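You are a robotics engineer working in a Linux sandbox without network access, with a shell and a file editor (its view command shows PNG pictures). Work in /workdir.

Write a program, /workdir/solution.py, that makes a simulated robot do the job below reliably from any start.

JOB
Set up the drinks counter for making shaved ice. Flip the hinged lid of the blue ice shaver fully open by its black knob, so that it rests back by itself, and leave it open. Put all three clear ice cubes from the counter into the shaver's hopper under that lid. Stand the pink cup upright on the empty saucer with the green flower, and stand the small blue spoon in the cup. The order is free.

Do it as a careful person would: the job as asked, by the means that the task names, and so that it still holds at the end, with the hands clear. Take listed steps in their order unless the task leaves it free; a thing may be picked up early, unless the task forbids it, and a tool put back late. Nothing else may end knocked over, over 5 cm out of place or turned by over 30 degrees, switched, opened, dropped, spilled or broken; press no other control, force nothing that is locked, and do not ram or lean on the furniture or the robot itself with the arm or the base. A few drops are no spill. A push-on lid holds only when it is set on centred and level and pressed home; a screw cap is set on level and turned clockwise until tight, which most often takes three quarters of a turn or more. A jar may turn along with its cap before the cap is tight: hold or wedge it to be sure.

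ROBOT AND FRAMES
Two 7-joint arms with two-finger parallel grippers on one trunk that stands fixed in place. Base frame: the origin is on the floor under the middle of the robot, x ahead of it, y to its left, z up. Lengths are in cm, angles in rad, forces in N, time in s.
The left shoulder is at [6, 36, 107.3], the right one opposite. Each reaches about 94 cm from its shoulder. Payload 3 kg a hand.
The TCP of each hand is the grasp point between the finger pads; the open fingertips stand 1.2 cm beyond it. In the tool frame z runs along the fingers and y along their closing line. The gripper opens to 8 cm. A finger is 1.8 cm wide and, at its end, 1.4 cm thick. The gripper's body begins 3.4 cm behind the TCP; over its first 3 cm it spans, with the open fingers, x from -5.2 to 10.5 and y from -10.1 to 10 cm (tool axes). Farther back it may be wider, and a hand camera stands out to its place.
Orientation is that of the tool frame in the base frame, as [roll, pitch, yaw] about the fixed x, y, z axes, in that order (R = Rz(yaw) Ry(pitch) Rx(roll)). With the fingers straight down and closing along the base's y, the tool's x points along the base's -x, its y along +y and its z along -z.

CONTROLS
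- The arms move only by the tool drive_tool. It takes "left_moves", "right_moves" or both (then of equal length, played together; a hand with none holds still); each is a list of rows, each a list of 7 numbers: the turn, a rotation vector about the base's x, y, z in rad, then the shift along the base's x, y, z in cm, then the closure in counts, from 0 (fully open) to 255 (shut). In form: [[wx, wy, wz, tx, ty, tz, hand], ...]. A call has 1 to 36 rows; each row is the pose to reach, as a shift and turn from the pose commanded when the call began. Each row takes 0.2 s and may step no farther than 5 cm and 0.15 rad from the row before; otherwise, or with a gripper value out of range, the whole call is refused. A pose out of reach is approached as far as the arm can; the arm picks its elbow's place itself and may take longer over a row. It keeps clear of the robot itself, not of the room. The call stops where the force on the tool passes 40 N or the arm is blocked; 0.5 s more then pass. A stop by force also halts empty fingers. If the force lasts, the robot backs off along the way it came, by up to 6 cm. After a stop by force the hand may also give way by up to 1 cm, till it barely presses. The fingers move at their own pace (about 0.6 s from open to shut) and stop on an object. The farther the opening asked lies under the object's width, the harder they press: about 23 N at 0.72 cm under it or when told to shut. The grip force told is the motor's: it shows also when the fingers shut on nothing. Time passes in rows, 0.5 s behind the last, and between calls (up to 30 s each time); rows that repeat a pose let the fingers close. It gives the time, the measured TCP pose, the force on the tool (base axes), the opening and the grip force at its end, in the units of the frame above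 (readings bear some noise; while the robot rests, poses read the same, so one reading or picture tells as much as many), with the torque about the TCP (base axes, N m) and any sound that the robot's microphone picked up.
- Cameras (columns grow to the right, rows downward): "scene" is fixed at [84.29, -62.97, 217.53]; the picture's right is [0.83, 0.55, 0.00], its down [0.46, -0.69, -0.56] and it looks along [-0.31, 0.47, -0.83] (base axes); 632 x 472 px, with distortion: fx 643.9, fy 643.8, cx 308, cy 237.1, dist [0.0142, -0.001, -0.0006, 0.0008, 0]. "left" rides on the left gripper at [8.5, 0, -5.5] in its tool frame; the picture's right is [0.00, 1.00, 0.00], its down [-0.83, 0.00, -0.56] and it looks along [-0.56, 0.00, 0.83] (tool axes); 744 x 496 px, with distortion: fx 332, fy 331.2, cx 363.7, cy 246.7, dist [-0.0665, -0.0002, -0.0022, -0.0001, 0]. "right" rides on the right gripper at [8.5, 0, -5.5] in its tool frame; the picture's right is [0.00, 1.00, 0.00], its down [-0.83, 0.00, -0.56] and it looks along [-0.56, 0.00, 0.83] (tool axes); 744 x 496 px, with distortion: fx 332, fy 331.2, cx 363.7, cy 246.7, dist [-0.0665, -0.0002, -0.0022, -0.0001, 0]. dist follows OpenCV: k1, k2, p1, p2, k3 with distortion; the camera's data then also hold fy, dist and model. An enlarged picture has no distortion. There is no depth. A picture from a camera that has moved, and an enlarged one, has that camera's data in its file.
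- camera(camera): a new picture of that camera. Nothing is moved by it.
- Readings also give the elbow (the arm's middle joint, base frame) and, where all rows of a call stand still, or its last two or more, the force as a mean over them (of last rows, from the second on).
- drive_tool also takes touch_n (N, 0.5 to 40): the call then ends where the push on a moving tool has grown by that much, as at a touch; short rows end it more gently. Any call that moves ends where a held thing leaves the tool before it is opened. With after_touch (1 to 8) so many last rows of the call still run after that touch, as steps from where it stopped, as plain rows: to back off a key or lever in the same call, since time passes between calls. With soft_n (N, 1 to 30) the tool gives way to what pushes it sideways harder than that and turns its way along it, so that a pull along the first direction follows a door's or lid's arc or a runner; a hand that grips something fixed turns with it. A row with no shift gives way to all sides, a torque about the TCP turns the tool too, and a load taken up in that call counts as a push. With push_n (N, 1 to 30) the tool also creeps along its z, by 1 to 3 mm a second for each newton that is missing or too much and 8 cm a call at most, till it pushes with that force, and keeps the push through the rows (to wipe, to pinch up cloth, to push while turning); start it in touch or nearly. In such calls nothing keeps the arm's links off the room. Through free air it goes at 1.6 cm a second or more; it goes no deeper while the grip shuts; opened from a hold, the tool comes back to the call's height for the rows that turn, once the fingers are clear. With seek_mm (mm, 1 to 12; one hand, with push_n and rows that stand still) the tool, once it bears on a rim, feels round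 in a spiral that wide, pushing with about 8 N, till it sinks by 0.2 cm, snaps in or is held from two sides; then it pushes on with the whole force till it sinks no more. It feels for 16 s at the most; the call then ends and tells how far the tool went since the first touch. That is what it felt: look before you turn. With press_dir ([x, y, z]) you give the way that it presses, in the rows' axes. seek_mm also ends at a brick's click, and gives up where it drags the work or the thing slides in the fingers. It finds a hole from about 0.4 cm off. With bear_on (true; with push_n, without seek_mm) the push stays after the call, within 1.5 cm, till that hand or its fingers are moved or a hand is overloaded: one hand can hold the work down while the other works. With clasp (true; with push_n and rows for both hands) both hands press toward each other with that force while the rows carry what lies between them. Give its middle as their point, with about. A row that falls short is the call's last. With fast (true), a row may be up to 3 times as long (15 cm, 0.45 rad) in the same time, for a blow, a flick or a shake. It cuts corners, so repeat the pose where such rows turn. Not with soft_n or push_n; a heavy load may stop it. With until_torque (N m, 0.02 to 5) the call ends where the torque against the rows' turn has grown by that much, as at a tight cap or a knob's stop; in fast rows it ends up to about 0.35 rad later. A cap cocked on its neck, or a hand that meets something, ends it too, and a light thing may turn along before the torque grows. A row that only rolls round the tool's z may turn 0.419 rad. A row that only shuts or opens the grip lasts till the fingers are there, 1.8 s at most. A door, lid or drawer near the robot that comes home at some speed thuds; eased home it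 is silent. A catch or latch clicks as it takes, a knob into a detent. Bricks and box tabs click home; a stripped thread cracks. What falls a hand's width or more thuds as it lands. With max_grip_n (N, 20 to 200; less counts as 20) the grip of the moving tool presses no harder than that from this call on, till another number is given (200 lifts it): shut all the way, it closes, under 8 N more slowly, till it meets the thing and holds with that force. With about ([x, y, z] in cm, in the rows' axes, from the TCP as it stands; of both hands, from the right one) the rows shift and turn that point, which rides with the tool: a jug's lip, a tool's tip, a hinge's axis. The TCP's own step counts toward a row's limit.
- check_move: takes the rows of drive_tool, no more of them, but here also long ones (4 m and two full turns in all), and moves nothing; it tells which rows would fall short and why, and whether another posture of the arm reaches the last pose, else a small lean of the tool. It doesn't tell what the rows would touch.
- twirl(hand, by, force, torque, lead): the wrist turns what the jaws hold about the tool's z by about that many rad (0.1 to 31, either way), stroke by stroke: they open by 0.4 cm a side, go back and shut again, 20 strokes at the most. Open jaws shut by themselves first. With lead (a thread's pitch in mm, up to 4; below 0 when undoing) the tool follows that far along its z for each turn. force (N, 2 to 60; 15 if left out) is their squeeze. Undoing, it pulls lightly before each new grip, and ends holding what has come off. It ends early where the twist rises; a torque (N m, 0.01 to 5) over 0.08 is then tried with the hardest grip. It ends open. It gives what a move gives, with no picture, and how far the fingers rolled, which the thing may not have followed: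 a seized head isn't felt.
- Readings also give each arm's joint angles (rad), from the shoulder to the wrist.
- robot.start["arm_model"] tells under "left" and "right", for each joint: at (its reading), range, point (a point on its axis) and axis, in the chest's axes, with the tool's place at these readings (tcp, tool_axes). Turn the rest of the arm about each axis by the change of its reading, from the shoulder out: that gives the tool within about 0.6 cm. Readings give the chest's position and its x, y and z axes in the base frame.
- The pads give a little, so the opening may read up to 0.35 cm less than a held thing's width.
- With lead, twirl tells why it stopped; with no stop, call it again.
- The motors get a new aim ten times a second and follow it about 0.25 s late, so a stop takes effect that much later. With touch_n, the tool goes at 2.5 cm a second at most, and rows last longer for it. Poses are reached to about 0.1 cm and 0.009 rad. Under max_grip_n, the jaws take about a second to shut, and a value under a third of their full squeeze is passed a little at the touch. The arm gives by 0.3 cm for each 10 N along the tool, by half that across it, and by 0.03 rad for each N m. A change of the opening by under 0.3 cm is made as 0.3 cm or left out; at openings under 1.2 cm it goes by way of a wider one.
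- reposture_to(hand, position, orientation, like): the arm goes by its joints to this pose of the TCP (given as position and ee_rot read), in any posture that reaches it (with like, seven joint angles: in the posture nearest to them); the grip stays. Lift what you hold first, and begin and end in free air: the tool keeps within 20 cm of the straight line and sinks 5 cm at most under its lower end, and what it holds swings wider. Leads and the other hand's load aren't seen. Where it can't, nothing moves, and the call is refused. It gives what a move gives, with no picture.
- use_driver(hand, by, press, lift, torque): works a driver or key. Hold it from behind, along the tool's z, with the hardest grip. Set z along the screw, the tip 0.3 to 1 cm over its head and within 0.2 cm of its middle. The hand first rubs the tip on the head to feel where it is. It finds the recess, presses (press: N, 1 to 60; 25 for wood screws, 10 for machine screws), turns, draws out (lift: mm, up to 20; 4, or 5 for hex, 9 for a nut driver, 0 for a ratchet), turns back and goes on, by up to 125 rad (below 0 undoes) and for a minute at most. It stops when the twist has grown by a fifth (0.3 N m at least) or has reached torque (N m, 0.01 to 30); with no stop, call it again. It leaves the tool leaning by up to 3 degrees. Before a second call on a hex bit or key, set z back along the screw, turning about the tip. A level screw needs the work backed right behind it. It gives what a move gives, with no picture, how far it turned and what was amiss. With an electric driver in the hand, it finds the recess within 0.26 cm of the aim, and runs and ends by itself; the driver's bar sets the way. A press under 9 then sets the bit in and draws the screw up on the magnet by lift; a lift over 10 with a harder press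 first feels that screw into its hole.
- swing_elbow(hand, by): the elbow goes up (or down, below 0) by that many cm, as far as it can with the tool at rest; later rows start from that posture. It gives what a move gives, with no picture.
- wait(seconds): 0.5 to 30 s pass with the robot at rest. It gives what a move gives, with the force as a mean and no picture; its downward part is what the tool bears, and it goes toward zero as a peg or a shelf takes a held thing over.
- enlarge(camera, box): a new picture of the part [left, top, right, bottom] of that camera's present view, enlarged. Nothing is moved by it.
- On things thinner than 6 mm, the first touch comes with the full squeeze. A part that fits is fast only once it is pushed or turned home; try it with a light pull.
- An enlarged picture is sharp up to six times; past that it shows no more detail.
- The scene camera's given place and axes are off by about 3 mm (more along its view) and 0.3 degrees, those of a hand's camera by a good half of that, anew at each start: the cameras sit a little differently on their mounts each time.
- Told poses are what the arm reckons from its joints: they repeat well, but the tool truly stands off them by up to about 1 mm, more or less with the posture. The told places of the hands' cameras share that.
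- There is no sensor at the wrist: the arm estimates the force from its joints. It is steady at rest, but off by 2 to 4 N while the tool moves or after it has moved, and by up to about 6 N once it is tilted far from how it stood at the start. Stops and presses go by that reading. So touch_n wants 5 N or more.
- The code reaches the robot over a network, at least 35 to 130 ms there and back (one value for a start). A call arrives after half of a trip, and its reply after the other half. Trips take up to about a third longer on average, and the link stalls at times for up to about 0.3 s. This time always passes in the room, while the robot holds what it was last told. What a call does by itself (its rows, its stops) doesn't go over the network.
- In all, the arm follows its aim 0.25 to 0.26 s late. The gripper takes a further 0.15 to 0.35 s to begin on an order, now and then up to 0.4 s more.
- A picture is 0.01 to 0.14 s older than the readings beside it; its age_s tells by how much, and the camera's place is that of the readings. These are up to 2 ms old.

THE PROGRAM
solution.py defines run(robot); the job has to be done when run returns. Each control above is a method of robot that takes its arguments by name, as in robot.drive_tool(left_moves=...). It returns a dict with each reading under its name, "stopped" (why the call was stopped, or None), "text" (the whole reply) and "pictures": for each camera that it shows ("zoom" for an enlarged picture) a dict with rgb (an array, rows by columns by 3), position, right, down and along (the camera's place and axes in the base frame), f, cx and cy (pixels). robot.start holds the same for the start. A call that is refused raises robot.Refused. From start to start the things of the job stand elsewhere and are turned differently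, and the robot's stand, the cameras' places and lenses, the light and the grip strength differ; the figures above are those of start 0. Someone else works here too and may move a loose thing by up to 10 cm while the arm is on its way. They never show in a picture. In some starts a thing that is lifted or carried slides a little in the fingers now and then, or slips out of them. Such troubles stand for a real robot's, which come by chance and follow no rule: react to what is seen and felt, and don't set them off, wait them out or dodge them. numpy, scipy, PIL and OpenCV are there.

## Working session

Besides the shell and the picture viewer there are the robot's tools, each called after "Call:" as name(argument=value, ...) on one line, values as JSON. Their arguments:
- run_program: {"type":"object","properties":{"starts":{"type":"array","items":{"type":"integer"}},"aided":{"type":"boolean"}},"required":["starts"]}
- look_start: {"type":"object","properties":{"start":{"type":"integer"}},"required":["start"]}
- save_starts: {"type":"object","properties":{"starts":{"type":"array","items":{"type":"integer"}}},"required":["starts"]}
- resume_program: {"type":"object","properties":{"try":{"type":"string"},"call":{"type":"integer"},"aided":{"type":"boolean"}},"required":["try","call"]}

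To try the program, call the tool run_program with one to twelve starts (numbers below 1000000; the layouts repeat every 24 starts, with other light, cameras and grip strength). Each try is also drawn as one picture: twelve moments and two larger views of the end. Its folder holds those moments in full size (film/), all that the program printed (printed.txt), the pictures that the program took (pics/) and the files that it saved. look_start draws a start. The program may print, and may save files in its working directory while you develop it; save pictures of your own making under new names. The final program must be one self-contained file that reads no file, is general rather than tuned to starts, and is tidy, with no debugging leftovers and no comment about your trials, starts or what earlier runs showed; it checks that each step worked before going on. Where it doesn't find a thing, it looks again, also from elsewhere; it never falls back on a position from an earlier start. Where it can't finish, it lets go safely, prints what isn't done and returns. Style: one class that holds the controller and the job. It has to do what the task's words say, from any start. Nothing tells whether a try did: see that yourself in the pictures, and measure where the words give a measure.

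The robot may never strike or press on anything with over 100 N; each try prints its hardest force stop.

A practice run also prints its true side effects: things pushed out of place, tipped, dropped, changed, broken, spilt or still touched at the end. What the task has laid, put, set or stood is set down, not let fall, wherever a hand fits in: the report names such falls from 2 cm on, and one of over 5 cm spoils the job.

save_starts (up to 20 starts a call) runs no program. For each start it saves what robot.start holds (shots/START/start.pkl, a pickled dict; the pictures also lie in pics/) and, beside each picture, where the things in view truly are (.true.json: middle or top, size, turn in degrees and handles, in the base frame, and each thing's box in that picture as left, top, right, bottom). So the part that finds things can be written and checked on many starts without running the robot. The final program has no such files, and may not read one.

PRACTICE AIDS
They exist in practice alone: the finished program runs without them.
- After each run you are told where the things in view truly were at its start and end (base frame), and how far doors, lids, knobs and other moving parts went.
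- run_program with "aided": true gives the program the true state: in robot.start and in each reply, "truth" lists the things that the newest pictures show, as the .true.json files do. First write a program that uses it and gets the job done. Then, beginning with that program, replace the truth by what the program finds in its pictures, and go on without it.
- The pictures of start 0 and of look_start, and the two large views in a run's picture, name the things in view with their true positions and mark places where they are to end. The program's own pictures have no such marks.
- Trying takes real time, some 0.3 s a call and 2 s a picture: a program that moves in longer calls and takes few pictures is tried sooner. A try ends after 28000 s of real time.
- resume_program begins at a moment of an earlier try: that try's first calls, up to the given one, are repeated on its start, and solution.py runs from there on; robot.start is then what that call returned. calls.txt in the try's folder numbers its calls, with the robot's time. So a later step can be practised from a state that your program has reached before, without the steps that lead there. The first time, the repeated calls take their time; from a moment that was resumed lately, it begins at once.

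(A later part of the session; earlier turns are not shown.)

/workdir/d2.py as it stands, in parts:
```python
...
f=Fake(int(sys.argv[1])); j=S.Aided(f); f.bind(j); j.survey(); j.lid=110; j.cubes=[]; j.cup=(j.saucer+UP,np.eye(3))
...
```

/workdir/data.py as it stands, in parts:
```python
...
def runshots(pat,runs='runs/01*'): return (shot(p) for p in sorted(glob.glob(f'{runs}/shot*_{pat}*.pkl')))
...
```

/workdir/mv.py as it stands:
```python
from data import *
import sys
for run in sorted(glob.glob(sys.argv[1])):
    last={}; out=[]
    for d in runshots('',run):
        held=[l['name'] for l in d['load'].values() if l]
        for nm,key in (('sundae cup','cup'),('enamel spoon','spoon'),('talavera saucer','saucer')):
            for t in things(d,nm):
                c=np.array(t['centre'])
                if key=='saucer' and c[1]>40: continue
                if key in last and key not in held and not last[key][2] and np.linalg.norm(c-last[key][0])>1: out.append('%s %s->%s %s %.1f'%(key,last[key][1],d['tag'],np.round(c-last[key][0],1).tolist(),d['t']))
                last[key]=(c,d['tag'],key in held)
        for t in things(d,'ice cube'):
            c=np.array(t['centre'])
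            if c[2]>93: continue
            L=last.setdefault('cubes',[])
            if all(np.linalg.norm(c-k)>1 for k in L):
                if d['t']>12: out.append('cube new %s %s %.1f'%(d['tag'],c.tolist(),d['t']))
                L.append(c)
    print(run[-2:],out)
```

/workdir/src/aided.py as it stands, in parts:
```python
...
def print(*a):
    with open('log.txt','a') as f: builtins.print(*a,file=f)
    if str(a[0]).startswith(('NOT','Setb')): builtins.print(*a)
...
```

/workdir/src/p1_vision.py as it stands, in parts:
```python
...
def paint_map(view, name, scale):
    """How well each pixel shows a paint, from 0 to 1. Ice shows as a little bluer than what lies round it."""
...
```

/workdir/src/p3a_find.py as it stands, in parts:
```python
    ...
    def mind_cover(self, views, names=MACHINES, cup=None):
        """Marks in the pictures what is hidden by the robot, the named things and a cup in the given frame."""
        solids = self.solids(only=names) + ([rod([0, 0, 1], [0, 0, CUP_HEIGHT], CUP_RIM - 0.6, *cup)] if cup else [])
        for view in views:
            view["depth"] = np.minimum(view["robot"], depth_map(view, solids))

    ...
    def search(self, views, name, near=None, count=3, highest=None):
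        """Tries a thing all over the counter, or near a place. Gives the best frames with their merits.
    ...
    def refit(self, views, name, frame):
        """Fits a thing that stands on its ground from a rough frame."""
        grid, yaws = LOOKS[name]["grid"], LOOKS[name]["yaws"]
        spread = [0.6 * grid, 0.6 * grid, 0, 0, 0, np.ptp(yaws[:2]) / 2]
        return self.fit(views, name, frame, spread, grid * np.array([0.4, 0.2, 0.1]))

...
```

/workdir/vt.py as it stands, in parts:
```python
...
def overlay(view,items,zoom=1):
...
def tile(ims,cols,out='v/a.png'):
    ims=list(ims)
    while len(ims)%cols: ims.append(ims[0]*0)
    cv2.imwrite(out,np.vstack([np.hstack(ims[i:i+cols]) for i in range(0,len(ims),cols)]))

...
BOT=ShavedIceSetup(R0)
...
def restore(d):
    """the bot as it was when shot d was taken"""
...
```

Call:
run_program(starts=[108,109,110,111,112,113,114,115,116,117,118,119], aided=true)

```text
start 108: the program ran to its end; ended at 282 s after 162 calls; force stops 0; side effects: none; picture: runs/020_start108/film.png
truly, at the start (base frame, cm): ice shaver lid middle [69.8, -8.0, 116.5], turned to -0.0 degrees (shut 0.0, open 110.0); ice cube middle [48.0, 9.3, 91.3], turned -67.0 degrees; ice shaver hopper top [70.0, -8.0, 110.4], turned -90.0 degrees; ice cube middle [74.8, 15.7, 91.3], turned 180.0 degrees; ice cube middle [61.1, 13.2, 91.3], turned -48.0 degrees; sundae cup middle [49.0, -25.1, 93.3], turned -138.0 degrees; talavera saucer middle [51.8, 29.7, 91.0], turned 173.0 degrees; enamel spoon middle [46.4, -9.5, 90.2], turned -119.0 degrees; sundae cup top [49.0, -25.1, 90.4], turned -138.0 degrees; ice shaver crank middle [70.0, -18.5, 114.4], turned to 0.0 degrees (shut 0.0, open 360.0)
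truly, at the end (base frame, cm): ice shaver lid middle [77.8, -8.0, 121.9], turned to 110.0 degrees (shut 0.0, open 110.0); ice cube middle [72.8, -9.1, 111.7], turned -163.0 degrees; ice cube middle [72.5, -9.1, 114.3], turned 75.0 degrees; ice cube middle [68.2, -7.8, 111.7], turned -25.0 degrees; sundae cup middle [51.8, 29.6, 94.3], turned -134.0 degrees; talavera saucer middle [51.8, 29.7, 91.0], turned 173.0 degrees; enamel spoon middle [50.1, 31.3, 96.0], turned -46.0 degrees; sundae cup top [51.8, 29.6, 91.4], turned -134.0 degrees
truly, parts that move: ice shaver lid turns from 0 (shut) to 110 (open) degrees: -0 at the start, -0 to 110 on the way, 110 at the end; ice shaver crank turns from 0 (shut) to 360 (open) degrees: 0 at the start, 0 to 0 on the way, 0 at the end; rotary grater crank turns from 0 (shut) to 360 (open) degrees: 0 at the start, 0 to 0 on the way, 0 at the end; street window right first slat turns from 0 (shut) to 88 (open) degrees: 0 at the start, 0 to 0 on the way, 0 at the end; street window right second slat turns from 0 (shut) to 88 (open) degrees: 0 at the start, 0 to 0 on the way, 0 at the end; fourth drinks drawer slides from 0 (shut) to 340 (open) mm: 0 at the start, 0 to 0 on the way, 0 at the end; street window left first slat turns from 0 (shut) to 88 (open) degrees: 0 at the start, 0 to 0 on the way, 0 at the end; third drinks drawer slides from 0 (shut) to 340 (open) mm: 0 at the start, 0 to 0 on the way, 0 at the end

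start 109: the program ran to its end; ended at 280 s after 148 calls; force stops 0; side effects: none; picture: runs/020_start109/film.png
truly, at the start (base frame, cm): ice shaver lid middle [54.8, -3.0, 116.5], turned to -0.0 degrees (shut 0.0, open 110.0); ice cube middle [51.8, 18.5, 91.3], turned -13.0 degrees; ice cube middle [31.9, 13.9, 91.3], turned 125.0 degrees; ice cube middle [53.2, 9.4, 91.3], turned -102.0 degrees; sundae cup middle [37.0, -15.0, 93.3], turned 90.0 degrees; talavera saucer middle [35.4, 32.1, 91.0], turned 97.0 degrees; enamel spoon middle [30.4, -1.4, 90.2], turned 60.0 degrees; sundae cup top [37.0, -15.0, 90.4], turned 90.0 degrees; ice shaver crank middle [55.0, -13.5, 114.4], turned to 0.0 degrees (shut 0.0, open 360.0); rotary grater crank middle [65.8, 35.0, 110.9], turned to 0.0 degrees (shut 0.0, open 360.0); rotary grater middle [57.5, 35.0, 102.7], turned -90.0 degrees
truly, at the end (base frame, cm): ice shaver lid middle [62.8, -2.9, 121.9], turned to 109.5 degrees (shut 0.0, open 110.0); ice cube middle [53.4, -2.5, 114.3], turned 66.0 degrees; ice shaver hopper top [55.0, -3.0, 110.4], turned -90.0 degrees; ice cube middle [57.5, -2.7, 111.7], turned -169.0 degrees; ice cube middle [53.3, -3.4, 111.7], turned 167.0 degrees; sundae cup middle [35.3, 32.0, 94.3], turned 59.0 degrees; talavera saucer middle [35.4, 32.1, 91.0], turned 97.0 degrees; enamel spoon middle [33.6, 30.3, 96.0], turned 45.0 degrees; sundae cup top [35.3, 32.0, 91.4], turned 59.0 degrees; ice shaver crank middle [55.1, -13.5, 114.4], turned to 0.0 degrees (shut 0.0, open 360.0)
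truly, parts that move: ice shaver lid turns from 0 (shut) to 110 (open) degrees: -0 at the start, -0 to 109.5 on the way, 109.5 at the end; ice shaver crank turns from 0 (shut) to 360 (open) degrees: 0 at the start, 0 to 0 on the way, 0 at the end; rotary grater crank turns from 0 (shut) to 360 (open) degrees: 0 at the start, 0 to 0 on the way, 0 at the end; fourth drinks drawer slides from 0 (shut) to 340 (open) mm: 0 at the start, 0 to 0 on the way, 0 at the end; third drinks drawer slides from 0 (shut) to 340 (open) mm: 0 at the start, 0 to 0 on the way, 0 at the end

start 110: the program ran to its end; ended at 525 s after 263 calls; force stops 0; side effects: none; picture: runs/020_start110/film.png
truly, at the start (base frame, cm): ice shaver lid middle [54.8, -3.0, 116.5], turned to -0.0 degrees (shut 0.0, open 110.0); ice cube middle [54.8, 20.5, 91.3], turned -96.0 degrees; ice cube middle [35.4, 19.8, 91.3], turned -49.0 degrees; ice cube middle [64.6, 9.7, 91.3], turned -141.0 degrees; sundae cup middle [51.6, -18.9, 93.3], turned 172.0 degrees; talavera saucer middle [43.4, 35.0, 91.0], turned 113.0 degrees; enamel spoon middle [39.1, 11.3, 90.2], turned -173.0 degrees; sundae cup top [51.6, -18.9, 90.4], turned 172.0 degrees; ice shaver crank middle [55.0, -13.5, 114.4], turned to 0.0 degrees (shut 0.0, open 360.0); rotary grater crank middle [65.8, 35.0, 110.9], turned to 0.0 degrees (shut 0.0, open 360.0); ice shaver middle [55.0, -3.0, 103.0], turned -90.0 degrees
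truly, at the end (base frame, cm): ice shaver lid middle [62.7, -3.0, 121.9], turned to 109.1 degrees (shut 0.0, open 110.0); ice cube middle [53.2, -3.6, 111.7], turned -174.0 degrees; ice shaver hopper top [55.0, -3.0, 110.4], turned -90.0 degrees; ice cube middle [52.6, -3.0, 114.3], turned -106.0 degrees; ice cube middle [57.4, -3.5, 111.7], turned -46.0 degrees; sundae cup middle [43.4, 35.0, 94.3], turned 138.0 degrees; talavera saucer middle [43.4, 35.0, 91.0], turned 113.0 degrees; enamel spoon middle [35.5, -1.9, 90.2], turned 37.0 degrees; sundae cup top [43.4, 35.0, 91.4], turned 138.0 degrees; ice shaver crank middle [55.0, -13.5, 114.4], turned to 0.0 degrees (shut 0.0, open 360.0)
truly, parts that move: ice shaver lid turns from 0 (shut) to 110 (open) degrees: -0 at the start, -0 to 109.1 on the way, 109.1 at the end; ice shaver crank turns from 0 (shut) to 360 (open) degrees: 0 at the start, 0 to 0 on the way, 0 at the end; rotary grater crank turns from 0 (shut) to 360 (open) degrees: 0 at the start, 0 to 0 on the way, 0 at the end; fourth drinks drawer slides from 0 (shut) to 340 (open) mm: 0 at the start, 0 to 0 on the way, 0 at the end
Setback: the spoon is not where it was seen.
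Setback: the spoon is not where it was seen.
Setback: the spoon is not where it was seen.
Setback: the spoon is not where it was seen.
Setback: the spoon is not where it was seen.
Setback: the spoon is not where it was seen.
Setback: the spoon is not where it was seen.
Setback: the spoon is not where it was seen.
NOT DONE: the spoon stands in the cup.

start 111: the program ran to its end; ended at 300 s after 154 calls; force stops 0; side effects: none; picture: runs/020_start111/film.png
truly, at the start (base frame, cm): ice shaver lid middle [63.3, -18.0, 116.5], turned to -0.0 degrees (shut 0.0, open 110.0); ice cube middle [26.4, 2.1, 91.3], turned 126.0 degrees; ice cube middle [26.0, 11.3, 91.3], turned 88.0 degrees; ice cube middle [53.8, 4.4, 91.3], turned -140.0 degrees; sundae cup middle [36.9, -9.2, 93.3], turned 172.0 degrees; talavera saucer middle [41.5, 18.1, 91.0], turned 169.0 degrees; enamel spoon middle [39.1, -33.1, 90.2], turned 68.0 degrees; sundae cup top [36.9, -9.2, 90.4], turned 172.0 degrees
truly, at the end (base frame, cm): ice shaver lid middle [71.3, -18.0, 121.9], turned to 110.0 degrees (shut 0.0, open 110.0); ice cube middle [60.9, -17.9, 111.7], turned -153.0 degrees; ice shaver hopper top [63.5, -18.0, 110.4], turned -90.0 degrees; ice cube middle [66.6, -18.5, 114.2], turned 83.0 degrees; ice cube middle [64.6, -18.8, 111.7], turned -175.0 degrees; sundae cup middle [41.4, 18.4, 94.3], turned 169.0 degrees; talavera saucer middle [41.5, 18.1, 91.0], turned 169.0 degrees; enamel spoon middle [43.4, 19.6, 95.9], turned -151.0 degrees; sundae cup top [41.4, 18.4, 91.4], turned 169.0 degrees; ice shaver crank middle [63.5, -28.5, 114.4], turned to -0.0 degrees (shut 0.0, open 360.0)
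truly, parts that move: ice shaver lid turns from 0 (shut) to 110 (open) degrees: -0 at the start, -0 to 110 on the way, 110 at the end; ice shaver crank turns from 0 (shut) to 360 (open) degrees: -0 at the start, -0 to -0 on the way, -0 at the end; rotary grater crank turns from 0 (shut) to 360 (open) degrees: 0 at the start, 0 to 0 on the way, 0 at the end; street window left first slat turns from 0 (shut) to 88 (open) degrees: 0 at the start, 0 to 0 on the way, 0 at the end; street window left second slat turns from 0 (shut) to 88 (open) degrees: 0 at the start, 0 to 0 on the way, 0 at the end; street window right first slat turns from 0 (shut) to 88 (open) degrees: 0 at the start, 0 to 0 on the way, 0 at the end; street window right second slat turns from 0 (shut) to 88 (open) degrees: 0 at the start, 0 to 0 on the way, 0 at the end; fourth drinks drawer slides from 0 (shut) to 340 (open) mm: 0 at the start, 0 to 0 on the way, 0 at the end

start 112: the program ran to its end; ended at 289 s after 159 calls; force stops 0; side effects: ice cube was let fall 2 cm into its place; picture: runs/020_start112/film.png
truly, at the start (base frame, cm): ice shaver lid middle [68.0, -3.0, 116.5], turned to -0.0 degrees (shut 0.0, open 110.0); ice cube middle [51.4, 17.1, 91.3], turned 11.0 degrees; ice cube middle [71.0, 17.8, 91.3], turned 42.0 degrees; ice cube middle [55.0, -3.8, 91.3], turned -95.0 degrees; sundae cup middle [47.4, -13.7, 93.3], turned -92.0 degrees; talavera saucer middle [40.1, 33.1, 91.0], turned 69.0 degrees; enamel spoon middle [33.0, -4.9, 90.2], turned 0.0 degrees; sundae cup top [47.4, -13.7, 90.4], turned -92.0 degrees
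truly, at the end (base frame, cm): ice shaver lid middle [76.0, -3.0, 121.9], turned to 110.0 degrees (shut 0.0, open 110.0); ice cube middle [66.4, -3.2, 111.7], turned -9.0 degrees; ice shaver hopper top [68.2, -3.0, 110.4], turned -90.0 degrees; ice cube middle [69.9, -3.4, 111.7], turned -176.0 degrees; ice cube middle [66.9, -3.6, 114.3], turned -96.0 degrees; sundae cup middle [39.9, 33.0, 94.3], turned -85.0 degrees; talavera saucer middle [40.1, 33.1, 91.0], turned 69.0 degrees; enamel spoon middle [37.4, 32.8, 96.0], turned 15.0 degrees; sundae cup top [39.9, 33.0, 91.4], turned -85.0 degrees
truly, parts that move: ice shaver lid turns from 0 (shut) to 110 (open) degrees: -0 at the start, -0 to 110 on the way, 110 at the end; ice shaver crank turns from 0 (shut) to 360 (open) degrees: -0 at the start, -0 to -0 on the way, 0 at the end; street window right first slat turns from 0 (shut) to 88 (open) degrees: 0 at the start, 0 to 0 on the way, 0 at the end; rotary grater crank turns from 0 (shut) to 360 (open) degrees: 0 at the start, 0 to 0 on the way, 0 at the end; street window left first slat turns from 0 (shut) to 88 (open) degrees: 0 at the start, 0 to 0 on the way, 0 at the end; fourth drinks drawer slides from 0 (shut) to 340 (open) mm: 0 at the start, 0 to 0 on the way, 0 at the end; third drinks drawer slides from 0 (shut) to 340 (open) mm: 0 at the start, 0 to 0 on the way, 0 at the end

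start 113: the program ran to its end; ended at 325 s after 177 calls; force stops 0; side effects: none; picture: runs/020_start113/film.png
truly, at the start (base frame, cm): ice shaver lid middle [64.8, -8.0, 116.5], turned to -0.0 degrees (shut 0.0, open 110.0); ice cube middle [44.7, 10.1, 91.3], turned -85.0 degrees; ice shaver hopper top [65.0, -8.0, 110.4], turned -90.0 degrees; ice cube middle [46.3, 15.6, 91.3], turned -172.0 degrees; ice cube middle [82.3, 9.6, 91.3], turned 131.0 degrees; sundae cup middle [45.9, -22.2, 93.3], turned 46.0 degrees; talavera saucer middle [53.5, 30.0, 91.0], turned 112.0 degrees; enamel spoon middle [45.7, 2.6, 90.2], turned 151.0 degrees; sundae cup top [45.9, -22.2, 90.4], turned 46.0 degrees
truly, at the end (base frame, cm): ice shaver lid middle [72.8, -8.0, 121.9], turned to 109.6 degrees (shut 0.0, open 110.0); ice cube middle [62.5, -8.0, 111.7], turned 157.0 degrees; ice shaver hopper top [65.0, -8.0, 110.4], turned -90.0 degrees; ice cube middle [67.9, -8.4, 114.3], turned 165.0 degrees; ice cube middle [66.9, -8.3, 111.7], turned 176.0 degrees; sundae cup middle [53.6, 30.1, 94.3], turned 59.0 degrees; talavera saucer middle [53.5, 30.0, 91.0], turned 112.0 degrees; enamel spoon middle [51.3, 30.9, 95.9], turned -14.0 degrees; sundae cup top [53.6, 30.1, 91.4], turned 59.0 degrees
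truly, parts that move: ice shaver lid turns from 0 (shut) to 110 (open) degrees: -0 at the start, -0 to 109.6 on the way, 109.6 at the end; ice shaver crank turns from 0 (shut) to 360 (open) degrees: 0 at the start, 0 to 0 on the way, 0 at the end; rotary grater crank turns from 0 (shut) to 360 (open) degrees: 0 at the start, 0 to 0 on the way, 0 at the end; street window right first slat turns from 0 (shut) to 88 (open) degrees: 0 at the start, 0 to 0 on the way, 0 at the end; street window right second slat turns from 0 (shut) to 88 (open) degrees: 0 at the start, 0 to 0 on the way, 0 at the end; street window left first slat turns from 0 (shut) to 88 (open) degrees: 0 at the start, 0 to 0 on the way, 0 at the end; fourth drinks drawer slides from 0 (shut) to 340 (open) mm: 0 at the start, 0 to 0 on the way, 0 at the end; street window left second slat turns from 0 (shut) to 88 (open) degrees: 0 at the start, 0 to 0 on the way, 0 at the end

start 114: the program ran to its end; ended at 282 s after 154 calls; force stops 0; side effects: none; picture: runs/020_start114/film.png
truly, at the start (base frame, cm): ice shaver lid middle [69.2, -8.0, 116.5], turned to -0.0 degrees (shut 0.0, open 110.0); ice cube middle [31.2, -2.9, 91.3], turned -8.0 degrees; ice shaver hopper top [69.4, -8.0, 110.4], turned -90.0 degrees; ice cube middle [58.3, 10.6, 91.3], turned 143.0 degrees; ice cube middle [71.9, 11.9, 91.3], turned -166.0 degrees; sundae cup middle [51.8, -24.7, 93.3], turned 81.0 degrees; talavera saucer middle [43.3, 18.9, 91.0], turned 146.0 degrees; enamel spoon middle [43.7, -19.7, 90.2], turned -91.0 degrees; sundae cup top [51.8, -24.7, 90.4], turned 81.0 degrees; ice shaver crank middle [69.4, -18.5, 114.4], turned to -0.0 degrees (shut 0.0, open 360.0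)
truly, at the end (base frame, cm): ice shaver lid middle [77.2, -8.0, 121.9], turned to 110.0 degrees (shut 0.0, open 110.0); ice cube middle [65.6, -7.5, 111.8], turned -88.0 degrees; ice shaver hopper top [69.4, -8.0, 110.4], turned -90.0 degrees; ice cube middle [72.5, -9.0, 111.8], turned 67.0 degrees; ice cube middle [69.5, -8.0, 111.7], turned -23.0 degrees; sundae cup middle [43.0, 19.2, 94.3], turned 74.0 degrees; talavera saucer middle [43.3, 18.9, 91.0], turned 146.0 degrees; enamel spoon middle [41.0, 20.4, 95.9], turned -29.0 degrees; sundae cup top [43.0, 19.2, 91.4], turned 74.0 degrees
truly, parts that move: ice shaver lid turns from 0 (shut) to 110 (open) degrees: -0 at the start, -0 to 110 on the way, 110 at the end; ice shaver crank turns from 0 (shut) to 360 (open) degrees: -0 at the start, -0 to -0 on the way, 0 at the end; street window right first slat turns from 0 (shut) to 88 (open) degrees: 0 at the start, 0 to 0 on the way, 0 at the end; rotary grater crank turns from 0 (shut) to 360 (open) degrees: 0 at the start, 0 to 0 on the way, 0 at the end; street window left first slat turns from 0 (shut) to 88 (open) degrees: 0 at the start, 0 to 0 on the way, 0 at the end; street window left lever turns from -44 (shut) to 44 (open) degrees: -44 at the start, -44 to -44 on the way, -44 at the end; street window right second slat turns from 0 (shut) to 88 (open) degrees: 0 at the start, 0 to 0 on the way, 0 at the end; street window left second slat turns from 0 (shut) to 88 (open) degrees: 0 at the start, 0 to 0 on the way, 0 at the end

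start 115: the program ran to its end; ended at 352 s after 187 calls; force stops 0; side effects: none; picture: runs/020_start115/film.png
truly, at the start (base frame, cm): ice shaver lid middle [64.8, -13.0, 116.5], turned to -0.0 degrees (shut 0.0, open 110.0); ice cube middle [47.4, -7.8, 91.3], turned 4.0 degrees; ice cube middle [56.6, 1.6, 91.3], turned -90.0 degrees; ice cube middle [42.0, 8.1, 91.3], turned 19.0 degrees; sundae cup middle [42.2, -25.9, 93.3], turned 51.0 degrees; talavera saucer middle [43.8, 25.5, 91.0], turned 85.0 degrees; enamel spoon middle [39.7, -5.6, 90.2], turned 70.0 degrees; sundae cup top [42.2, -25.9, 90.4], turned 51.0 degrees; rotary grater crank middle [75.9, 25.0, 110.9], turned to 0.0 degrees (shut 0.0, open 360.0); ice shaver crank middle [65.0, -23.5, 114.4], turned to 0.0 degrees (shut 0.0, open 360.0); rotary grater middle [67.5, 25.0, 102.7], turned -90.0 degrees; ice shaver middle [65.0, -13.0, 103.0], turned -90.0 degrees
truly, at the end (base frame, cm): ice shaver lid middle [72.8, -13.0, 121.9], turned to 110.0 degrees (shut 0.0, open 110.0); ice cube middle [66.4, -12.1, 111.7], turned 136.0 degrees; ice shaver hopper top [65.0, -13.0, 110.4], turned -90.0 degrees; ice cube middle [65.4, -15.0, 111.8], turned -39.0 degrees; ice cube middle [61.6, -12.9, 111.8], turned -94.0 degrees; sundae cup middle [43.8, 25.3, 94.3], turned 50.0 degrees; talavera saucer middle [43.8, 25.5, 91.0], turned 85.0 degrees; enamel spoon middle [41.4, 24.8, 96.0], turned 1.0 degrees; sundae cup top [43.8, 25.3, 91.4], turned 50.0 degrees
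truly, parts that move: ice shaver lid turns from 0 (shut) to 110 (open) degrees: -0 at the start, -0 to 110 on the way, 110 at the end; rotary grater crank turns from 0 (shut) to 360 (open) degrees: 0 at the start, 0 to 0 on the way, 0 at the end; ice shaver crank turns from 0 (shut) to 360 (open) degrees: 0 at the start, 0 to 0 on the way, 0 at the end; fourth drinks drawer slides from 0 (shut) to 340 (open) mm: 0 at the start, 0 to 0 on the way, 0 at the end; third drinks drawer slides from 0 (shut) to 340 (open) mm: 0 at the start, 0 to 0 on the way, 0 at the end
Setback: the cup is no longer on the saucer.

start 116: the program ran to its end; ended at 332 s after 179 calls; force stops 0; side effects: none; picture: runs/020_start116/film.png
truly, at the start (base frame, cm): ice shaver lid middle [54.8, -13.0, 116.5], turned to -0.0 degrees (shut 0.0, open 110.0); ice cube middle [48.9, -0.9, 91.3], turned -78.0 degrees; ice shaver hopper top [55.0, -13.0, 110.4], turned -90.0 degrees; ice cube middle [29.0, -6.7, 91.3], turned 168.0 degrees; ice cube middle [38.9, -7.9, 91.3], turned -47.0 degrees; sundae cup middle [40.3, -30.1, 93.3], turned 127.0 degrees; talavera saucer middle [43.5, 25.0, 91.0], turned 112.0 degrees; enamel spoon middle [35.3, -14.9, 90.2], turned 17.0 degrees; sundae cup top [40.3, -30.1, 90.4], turned 127.0 degrees; ice shaver crank middle [55.0, -23.5, 114.4], turned to 0.0 degrees (shut 0.0, open 360.0); rotary grater crank middle [65.9, 25.0, 110.9], turned to 0.0 degrees (shut 0.0, open 360.0); rotary grater middle [57.5, 25.0, 102.7], turned -90.0 degrees
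truly, at the end (base frame, cm): ice shaver lid middle [62.8, -13.0, 121.9], turned to 110.0 degrees (shut 0.0, open 110.0); ice cube middle [58.0, -14.7, 111.8], turned 41.0 degrees; ice shaver hopper top [55.0, -13.0, 110.4], turned -90.0 degrees; ice cube middle [52.5, -13.7, 111.8], turned 42.0 degrees; ice cube middle [55.9, -12.9, 111.7], turned -50.0 degrees; sundae cup middle [43.2, 25.1, 94.3], turned 156.0 degrees; talavera saucer middle [43.5, 25.0, 91.0], turned 112.0 degrees; enamel spoon middle [40.8, 25.0, 95.9], turned 4.0 degrees; sundae cup top [43.2, 25.1, 91.4], turned 156.0 degrees; ice shaver crank middle [55.0, -23.5, 114.4], turned to -0.0 degrees (shut 0.0, open 360.0)
truly, parts that move: ice shaver lid turns from 0 (shut) to 110 (open) degrees: -0 at the start, -0 to 110 on the way, 110 at the end; ice shaver crank turns from 0 (shut) to 360 (open) degrees: 0 at the start, 0 to 0 on the way, -0 at the end; rotary grater crank turns from 0 (shut) to 360 (open) degrees: 0 at the start, 0 to 0 on the way, 0 at the end; street window left first slat turns from 0 (shut) to 88 (open) degrees: 0 at the start, 0 to 0 on the way, 0 at the end; fourth drinks drawer slides from 0 (shut) to 340 (open) mm: 0 at the start, 0 to 0 on the way, 0 at the end; third drinks drawer slides from 0 (shut) to 340 (open) mm: 0 at the start, 0 to 0 on the way, 0 at the end
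Setback: the fingers did not close on the spoon.

start 117: the program ran to its end; ended at 284 s after 150 calls; force stops 0; side effects: none; picture: runs/020_start117/film.png
truly, at the start (base frame, cm): ice shaver lid middle [78.6, -13.0, 116.5], turned to -0.0 degrees (shut 0.0, open 110.0); ice cube middle [53.5, 3.2, 91.3], turned 131.0 degrees; ice shaver hopper top [78.8, -13.0, 110.4], turned -90.0 degrees; ice cube middle [70.5, -0.3, 91.3], turned 57.0 degrees; ice cube middle [70.5, 11.9, 91.3], turned -113.0 degrees; sundae cup middle [54.7, -27.5, 93.3], turned -2.0 degrees; talavera saucer middle [55.6, 19.7, 91.0], turned 71.0 degrees; enamel spoon middle [57.3, -11.8, 90.2], turned -89.0 degrees; sundae cup top [54.7, -27.5, 90.4], turned -2.0 degrees
truly, at the end (base frame, cm): ice shaver lid middle [86.6, -13.0, 121.9], turned to 110.0 degrees (shut 0.0, open 110.0); ice cube middle [79.1, -12.7, 112.8], turned 80.0 degrees; ice shaver hopper top [78.8, -13.0, 110.4], turned -90.0 degrees; ice cube middle [75.4, -13.2, 111.7], turned 13.0 degrees; ice cube middle [81.6, -15.5, 111.8], turned -44.0 degrees; sundae cup middle [55.5, 19.9, 94.3], turned -2.0 degrees; talavera saucer middle [55.6, 19.7, 91.0], turned 71.0 degrees; enamel spoon middle [54.9, 22.2, 95.9], turned -75.0 degrees; sundae cup top [55.5, 19.9, 91.4], turned -2.0 degrees
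truly, parts that move: ice shaver lid turns from 0 (shut) to 110 (open) degrees: -0 at the start, -0 to 110 on the way, 110 at the end; ice shaver crank turns from 0 (shut) to 360 (open) degrees: -0 at the start, -0 to -0 on the way, 0 at the end; rotary grater crank turns from 0 (shut) to 360 (open) degrees: 0 at the start, 0 to 0 on the way, 0 at the end; street window right first slat turns from 0 (shut) to 88 (open) degrees: 0 at the start, 0 to 0 on the way, 0 at the end; street window left first slat turns from 0 (shut) to 88 (open) degrees: 0 at the start, 0 to 0 on the way, 0 at the end; fourth drinks drawer slides from 0 (shut) to 340 (open) mm: 0 at the start, 0 to 0 on the way, 0 at the end; third drinks drawer slides from 0 (shut) to 340 (open) mm: 0 at the start, 0 to 0 on the way, 0 at the end

start 118: the program ran to its end; ended at 343 s after 176 calls; force stops 0; side effects: none; picture: runs/020_start118/film.png
truly, at the start (base frame, cm): ice shaver lid middle [77.8, -13.0, 116.5], turned to -0.0 degrees (shut 0.0, open 110.0); ice cube middle [52.6, 3.3, 91.3], turned -116.0 degrees; ice cube middle [81.0, 13.9, 91.3], turned 116.0 degrees; ice cube middle [52.2, 11.4, 91.3], turned 117.0 degrees; sundae cup middle [45.6, -15.7, 93.3], turned -101.0 degrees; talavera saucer middle [66.4, 25.0, 91.0], turned 112.0 degrees; enamel spoon middle [63.5, -15.9, 90.2], turned -75.0 degrees; sundae cup top [45.6, -15.7, 90.4], turned -101.0 degrees; ice shaver crank middle [78.0, -23.5, 114.4], turned to -0.0 degrees (shut 0.0, open 360.0)
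truly, at the end (base frame, cm): ice shaver lid middle [85.8, -13.0, 121.9], turned to 110.0 degrees (shut 0.0, open 110.0); ice cube middle [79.1, -13.4, 111.7], turned 150.0 degrees; ice shaver hopper top [78.0, -13.0, 110.4], turned -90.0 degrees; ice cube middle [74.9, -13.9, 114.6], turned -99.0 degrees; ice cube middle [75.2, -13.7, 111.8], turned -97.0 degrees; sundae cup middle [66.4, 24.8, 94.3], turned -91.0 degrees; talavera saucer middle [66.4, 25.0, 91.0], turned 113.0 degrees; enamel spoon middle [64.0, 24.9, 96.0], turned 0.0 degrees; sundae cup top [66.4, 24.8, 91.4], turned -91.0 degrees
truly, parts that move: ice shaver lid turns from 0 (shut) to 110 (open) degrees: -0 at the start, -0 to 110 on the way, 110 at the end; ice shaver crank turns from 0 (shut) to 360 (open) degrees: -0 at the start, -0 to -0 on the way, 0 at the end; rotary grater crank turns from 0 (shut) to 360 (open) degrees: 0 at the start, 0 to 0 on the way, 0 at the end; street window left first slat turns from 0 (shut) to 88 (open) degrees: 0 at the start, 0 to 0 on the way, 0 at the end; fourth drinks drawer slides from 0 (shut) to 340 (open) mm: 0 at the start, 0 to 0 on the way, 0 at the end; third drinks drawer slides from 0 (shut) to 340 (open) mm: 0 at the start, 0 to 0 on the way, 0 at the end
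Setback: the fingers did not close on the cube.

start 119: the program ran to its end; ended at 288 s after 159 calls; force stops 0; side effects: none; picture: runs/020_start119/film.png
truly, at the start (base frame, cm): ice shaver lid middle [68.7, -3.0, 116.5], turned to -0.0 degrees (shut 0.0, open 110.0); ice cube middle [30.8, 7.3, 91.3], turned 48.0 degrees; ice shaver hopper top [68.9, -3.0, 110.4], turned -90.0 degrees; ice cube middle [37.3, 5.5, 91.3], turned -23.0 degrees; ice cube middle [43.5, 5.8, 91.3], turned -61.0 degrees; sundae cup middle [48.3, -19.6, 93.3], turned -157.0 degrees; talavera saucer middle [47.2, 31.1, 91.0], turned 168.0 degrees; enamel spoon middle [48.6, -4.3, 90.2], turned -156.0 degrees; sundae cup top [48.3, -19.6, 90.4], turned -157.0 degrees
truly, at the end (base frame, cm): ice shaver lid middle [76.7, -3.0, 121.9], turned to 110.0 degrees (shut 0.0, open 110.0); ice cube middle [65.6, -3.4, 111.8], turned -87.0 degrees; ice shaver hopper top [68.9, -3.0, 110.4], turned -90.0 degrees; ice cube middle [70.1, -4.0, 111.7], turned 12.0 degrees; ice cube middle [70.6, -0.1, 111.8], turned 31.0 degrees; sundae cup middle [47.2, 31.2, 94.3], turned -160.0 degrees; talavera saucer middle [47.2, 31.1, 91.0], turned 168.0 degrees; enamel spoon middle [48.3, 33.2, 95.9], turned -119.0 degrees; sundae cup top [47.2, 31.2, 91.4], turned -160.0 degrees
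truly, parts that move: ice shaver lid turns from 0 (shut) to 110 (open) degrees: -0 at the start, -0 to 110 on the way, 110 at the end; ice shaver crank turns from 0 (shut) to 360 (open) degrees: -0 at the start, -0 to -0 on the way, -0 at the end; street window right first slat turns from 0 (shut) to 88 (open) degrees: 0 at the start, 0 to 0 on the way, 0 at the end; rotary grater crank turns from 0 (shut) to 360 (open) degrees: 0 at the start, 0 to 0 on the way, 0 at the end; street window left first slat turns from 0 (shut) to 88 (open) degrees: 0 at the start, 0 to 0 on the way, 0 at the end; street window right second slat turns from 0 (shut) to 88 (open) degrees: 0 at the start, 0 to 0 on the way, 0 at the end; fourth drinks drawer slides from 0 (shut) to 340 (open) mm: 0 at the start, 0 to 0 on the way, 0 at the end
```

```bash
cd /workdir && grep -A22 -m1 "STEP stand_spoon" runs/020_start110/log.txt | cut -c1-330; for s in 115 116 118; do echo "=== $s"; grep -B6 -A6 ^Setback runs/020_start$s/log.txt | cut -c1-330; done; cat > t30.py <<'EOF'
from vt import *
ds=list(runshots('look_again*','runs/020_start110'))
ims=[]
for d in ds[-3:-1]:
    print(d['path'])
    v=restore(d); b=BOT
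    b.mind_cover([v],cup=b.cup)
    F=b.search([v],'lying spoon',b.spoon[0],highest=1); print([(f[0],m) for f,m in F])
    g=b.refit([v],'lying spoon',b.spoon); print(g[0][0],g[1])
    im=overlay(v,[('spoon',f,(0,0,255)) for f,m in F]+[('spoon',g[0],(0,255,0))],1)
    pm=paint_map(v,'navy',1)
    ims+=[im,cv2.cvtColor((pm*255).astype(np.uint8),cv2.COLOR_GRAY2BGR)]
tile(ims,2)
EOF
rm -f v/a.png; python3 t30.py
```

```text
STEP stand_spoon 213.6
  look_again t=219 cpu=0.4 | spoon e[0.1,0.0,0.0] m[0.86,0.86]
   settle 227.8 left touch [42.7,11.7,90.7] [42.7,11.7,91.2] [-0.9,0.0,0.9] 2.76 []
   width spoon 0.83 231.2
   settle 240.2 left touch [32.7,-4.0,90.6] [32.6,-4.0,91.3] [-0.9,0.0,0.6] 0.83 []
   let go spoon [35.4,-1.9,90.3] 2.83 240.2
STEP stand_spoon 242.7
  look_again t=252 cpu=0.2 | spoon NONE m[0.37,0.36]
Setback: the spoon is not where it was seen.
STEP survey 251.9
  survey t=274 cpu=8.3 | shaver e[0.1,0.1,0.0] m[0.51,0.51] | grater e[0.1,0.1,0.0] m[0.3,0.1] | cup e[0.1,0.3,0.0] m[0.77,0.77] | saucer e[0.2,0.1,0.0] m[0.7,0.7] | spoon e[-0.1,0.1,0.0] m[0.78,0.5] | cubes m[0.48,0.46,0.41,0.38,0.37,0.36] front 26.5 end -22.5
STEP stand_spoon 273.7
  look_again t=289 cpu=0.2 | spoon NONE m[0.38,0.35]
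Setback: the spoon is not where it was seen.
STEP survey 289.1
  survey t=302 cpu=9.7 | shaver e[0.1,0.1,0.0] m[0.5,0.5] | grater e[0.1,0.1,0.0] m[0.28,0.09] | cup e[0.1,0.3,0.0] m[0.75,0.75] | saucer e[0.2,0.1,0.0] m[0.68,0.68] | spoon e[-0.0,0.1,0.0] m[0.78,0.72] | cubes m[0.46,0.45,0.45,0.43,0.4,0.31] front 26.5 end -22.5
STEP stand_spoon 301.8
  look_again t=318 cpu=0.3 | spoon NONE m[0.37,0.36]
Setback: the spoon is not where it was seen.
STEP survey 318.3
  survey t=332 cpu=8.6 | shaver e[0.1,0.1,0.0] m[0.5,0.5] | grater e[0.1,0.1,0.0] m[0.31,0.09] | cup e[0.0,0.3,0.0] m[0.77,0.77] | saucer e[0.2,0.1,0.0] m[0.66,0.66] | spoon e[-0.1,0.1,0.0] m[0.78,0.5] | cubes m[0.48,0.43,0.37,0.33,0.33,0.31] front 26.5 end -22.5
STEP stand_spoon 331.8
  look_again t=347 cpu=0.3 | spoon NONE m[0.38,0.36]
=== 115
  inspect_cup t=206 cpu=0.8 | cup e[-0.1,-0.0,0.0] m[0.83,0.83] | saucer e[-0.0,0.0,0.0] m[0.7,0.7]
STEP stand_spoon 205.7
  look_again t=217 cpu=0.4 | spoon e[0.1,-0.1,0.0] m[0.88,0.88]
   settle 226.6 left touch [38.1,-10.4,90.9] [38.0,-10.5,91.4] [-1.5,-0.3,0.4] 2.74 []
   width spoon 0.9 230.0
  look_at_spoon_and_cup t=234 cpu=1.9 | cup e[0.7,1.2,-1.0] m[0.74,0.72] | saucer e[0.3,-0.6,0.0] m[0.5,0.5] | spoon e[0.1,0.0,0.1] m[0.6,0.6]
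Setback: the cup is no longer on the saucer.
   settle 244.7 left touch [41.0,2.6,90.8] [41.0,2.5,91.4] [-0.6,-0.5,0.2] 0.92 []
   let go spoon [46.0,3.3,90.3] 2.92 244.7
STEP survey 247.1
  survey t=262 cpu=10.5 | shaver e[0.4,-0.0,0.0] m[0.48,0.48] | grater e[0.3,-0.0,0.0] m[0.31,0.14] | cup e[0.2,0.5,0.0] m[0.73,0.73] | saucer e[0.3,-0.1,0.0] m[0.67,0.67] | spoon e[0.4,0.2,0.0] m[0.6,0.6] | cubes m[0.5,0.47,0.47,0.37,0.36,0.36] front 36.5 end -23.0
STEP stand_spoon 262.2
  look_again t=277 cpu=0.2 | spoon e[-0.0,-0.1,0.0] m[0.87,0.87]
=== 116
   settle 191.7 right touch [42.5,29.2,95.6] [42.5,29.2,96.1] [-0.8,0.4,-0.4] 0.27 []
   let go cup [43.3,25.0,90.9] 3.0 191.7
  inspect_cup t=198 cpu=0.8 | cup e[-0.0,0.0,0.0] m[0.82,0.82] | saucer e[-0.0,-0.0,0.0] m[0.76,0.76]
STEP stand_spoon 198.3
  look_again t=214 cpu=0.4 | spoon e[0.2,0.0,0.0] m[0.79,0.79]
   settle 222.2 left touch [30.4,-16.4,91.0] [30.4,-16.4,91.5] [1.5,0.4,0.1] 2.76 []
Setback: the fingers did not close on the spoon.
STEP survey 228.5
  survey t=249 cpu=9.2 | shaver e[0.1,0.1,0.0] m[0.49,0.49] | grater e[-0.1,0.0,0.0] m[0.28,0.28] | cup e[-0.0,-0.0,0.0] m[0.8,0.8] | saucer e[0.0,-0.1,0.0] m[0.79,0.79] | spoon e[0.1,-0.0,0.0] m[0.8,0.75] | cubes m[0.49,0.49,0.44,0.43,0.42,0.41] front 26.5 end -22.5
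STEP stand_spoon 248.7
  look_again t=265 cpu=0.3 | spoon e[0.2,0.0,0.0] m[0.78,0.78]
   settle 272.8 left touch [29.2,-21.0,91.0] [29.2,-21.0,91.5] [0.6,1.0,0.5] 2.8 []
   width spoon 0.9 276.1
=== 118
   width cube 2.77 124.4
  release right 1.75
  follow_shaver t=134 cpu=0.5 | shaver e[-0.0,-0.1,0.0] m[0.4]
   let go cube [75.4,-13.1,113.9] 4.42 138.0
STEP load_ice 142.5
  look_again t=155 cpu=0.4 | cubes [0.1,0.0,0.0] m[0.78,0.58,0.49,0.47,0.4,0.39,0.35]
Setback: the fingers did not close on the cube.
STEP survey 166.0
  survey t=182 cpu=15.0 | shaver e[0.1,-0.0,0.0] m[0.51,0.35] | grater e[-0.1,-0.0,0.0] m[0.34,0.34] | cup e[0.0,0.1,0.0] m[0.84,0.84] | saucer e[0.0,0.0,0.0] m[0.7,0.7] | spoon e[0.1,0.0,0.0] m[0.65,0.4] | cubes [0.2,0.1,0.0] m[0.69,0.47,0.42,0.38,0.36,0.34] front 36.5 end -22.5
STEP load_ice 182.5
  look_again t=202 cpu=0.4 | cubes [0.1,-0.0,0.0] m[0.81,0.62,0.52,0.47,0.45,0.41,0.34]
   width cube 2.77 211.4
  release left 2.75
runs/020_start110/shot056_look_again_right.pkl
[(array([44.71,  1.1 , 90.2 ]), np.float64(0.37805858481616733)), (array([44.14, -1.16, 90.2 ]), np.float64(0.3525051118901846)), (array([43.37, -2.57, 90.2 ]), np.float64(0.330164103102058))]
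[34.83 -1.96 90.2 ] 0.2595989706836435
runs/020_start110/shot062_look_again_right.pkl
[(array([44.51,  0.3 , 90.2 ]), np.float64(0.3662471572244221)), (array([44.26,  2.58, 90.2 ]), np.float64(0.3541414590476503)), (array([43.95, -1.6 , 90.2 ]), np.float64(0.34907399899274216))]
[34.92 -2.   90.2 ] 0.25728798670677544
```

View /workdir/v/a.png

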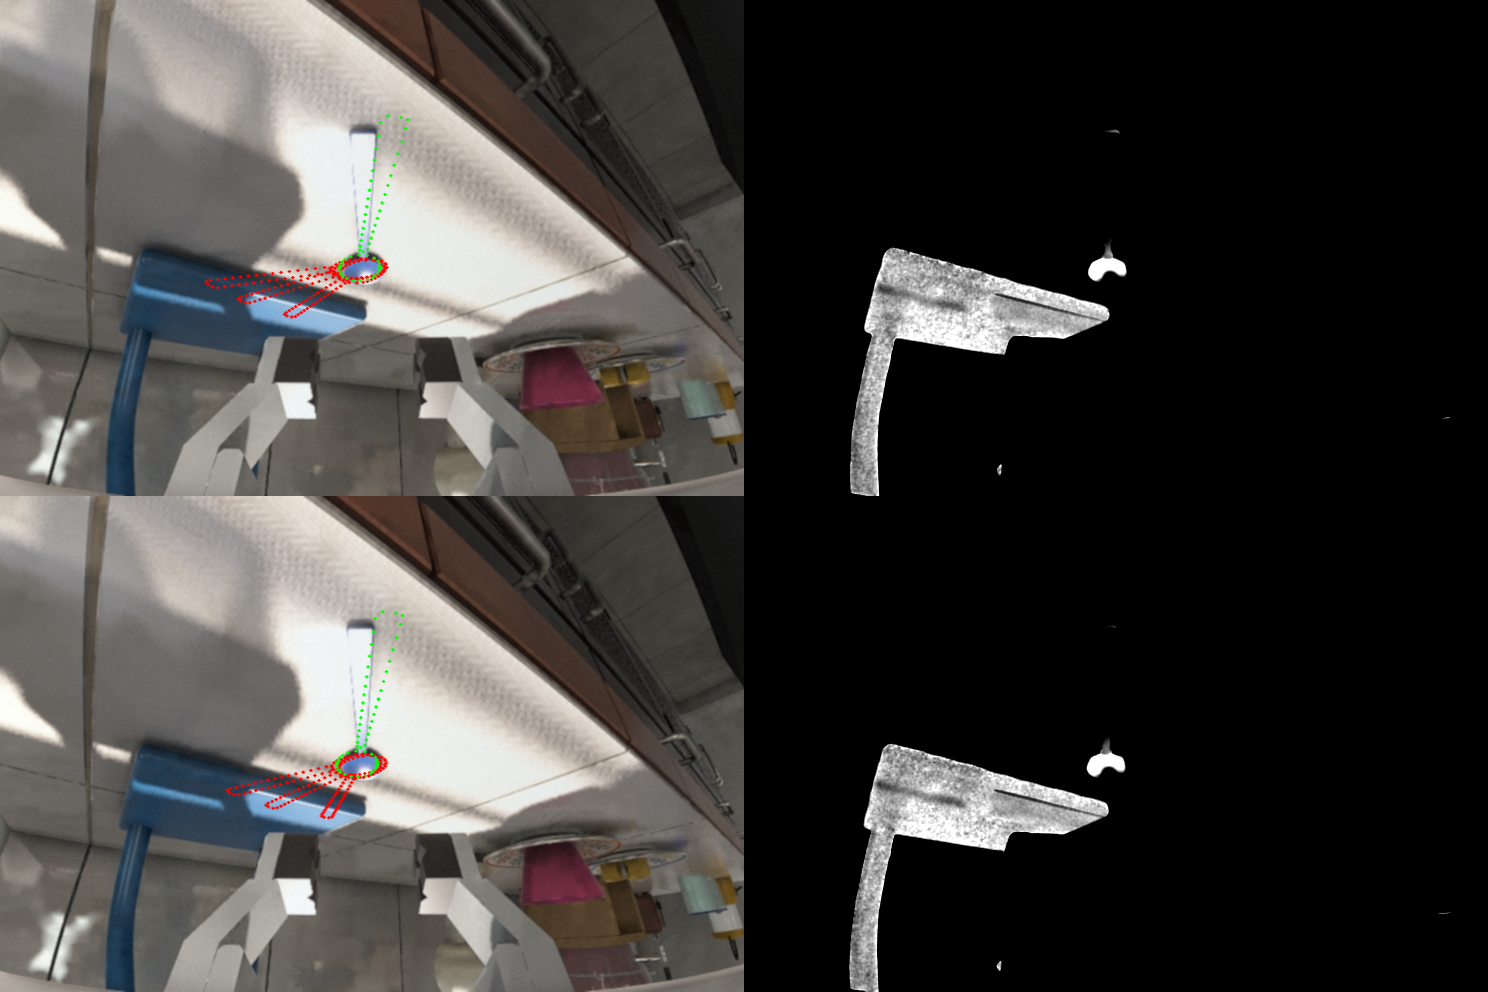

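```bash
cd /workdir && cat > t30.py <<'EOF'
from vt import *
ds=list(runshots('look_at_spoon*','runs/020_start115'))[:2]
views=[restore(d) for d in ds]; b=BOT; print(b.cup[0],b.saucer)
b.mind_cover(views)
for k in range(3):
    F=b.search(views,'cup',b.cup[0],highest=1.4); print([(f[0],round(m,2)) for f,m in F])
tile([cv2.resize(overlay(v,[('cup',f,c) for (f,m),c in zip(F,[(0,255,0),(0,0,255),(255,0,0)])],1),(744,496)) for v in views],2)
EOF
rm -f v/a.png; python3 t30.py; python3 mv.py 'runs/020_*'
```

```text
[43.72 25.28 91.  ] [43.77 25.51 90.  ]
[(array([44.02, 24.93, 91.  ]), np.float64(0.67)), (array([44.04, 25.06, 91.  ]), np.float64(0.65)), (array([44.56, 29.97, 90.  ]), np.float64(0.45))]
[(array([44.  , 24.94, 91.  ]), np.float64(0.67)), (array([44.  , 25.02, 91.  ]), np.float64(0.65)), (array([44.47, 26.96, 90.  ]), np.float64(0.65))]
[(array([44.49, 26.72, 90.  ]), np.float64(0.72)), (array([44.01, 24.94, 91.  ]), np.float64(0.67)), (array([44.  , 24.99, 91.  ]), np.float64(0.66))]
08 ['cube new scan [48.0, 9.3, 91.3] 12.1', 'cube new scan [74.8, 15.7, 91.3] 12.1', 'cube new scan [61.1, 13.2, 91.3] 12.1', 'cup follow_shaver->look_again [1.8, 5.9, 0.0] 175.9', 'cup look_again->look_again [0.7, 2.1, 0.0] 181.3']
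09 []
10 ['cube new scan [54.8, 20.5, 91.3] 12.1', 'cube new scan [35.4, 19.8, 91.3] 12.1', 'cube new scan [64.6, 9.7, 91.3] 12.1', 'spoon look_again->look_again [-3.6, -13.2, 0.0] 251.9']
11 ['cube new scan [26.4, 2.1, 91.3] 14.0', 'cube new scan [26.0, 11.3, 91.3] 14.0', 'cube new scan [53.8, 4.4, 91.3] 14.0']
12 ['cube new scan [51.4, 17.1, 91.3] 13.1', 'cube new scan [71.0, 17.8, 91.3] 13.1', 'cube new scan [55.0, -3.8, 91.3] 13.1', 'cup follow_shaver->look_again [-5.7, -0.4, 0.0] 181.4']
13 ['cube new scan [44.7, 10.1, 91.3] 12.7', 'cube new scan [46.3, 15.6, 91.3] 12.7', 'cube new scan [82.3, 9.6, 91.3] 12.7', 'spoon look_again->look_again [-0.2, 5.9, 0.0] 253.2']
14 ['cube new scan [31.2, -2.9, 91.3] 12.9', 'cube new scan [58.3, 10.6, 91.3] 12.9', 'cube new scan [71.9, 11.9, 91.3] 12.9']
15 ['cube new scan [47.4, -7.8, 91.3] 14.0', 'cube new scan [56.6, 1.6, 91.3] 14.0', 'cube new scan [42.0, 8.1, 91.3] 14.0']
16 ['cube new scan [48.9, -0.9, 91.3] 12.8', 'cube new scan [29.0, -6.7, 91.3] 12.8', 'cube new scan [38.9, -7.9, 91.3] 12.8', 'spoon look_again->scan [-1.4, -4.0, 0.0] 238.3']
17 ['cube new scan [53.5, 3.2, 91.3] 13.8', 'cube new scan [70.5, -0.3, 91.3] 13.8', 'cube new scan [70.5, 11.9, 91.3] 13.8']
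18 ['cube new scan [52.6, 3.3, 91.3] 13.6', 'cube new scan [81.0, 13.9, 91.3] 13.6', 'cube new scan [52.2, 11.4, 91.3] 13.6']
19 ['cube new scan [30.8, 7.3, 91.3] 12.6', 'cube new scan [37.3, 5.5, 91.3] 12.6', 'cube new scan [43.5, 5.8, 91.3] 12.6']
```

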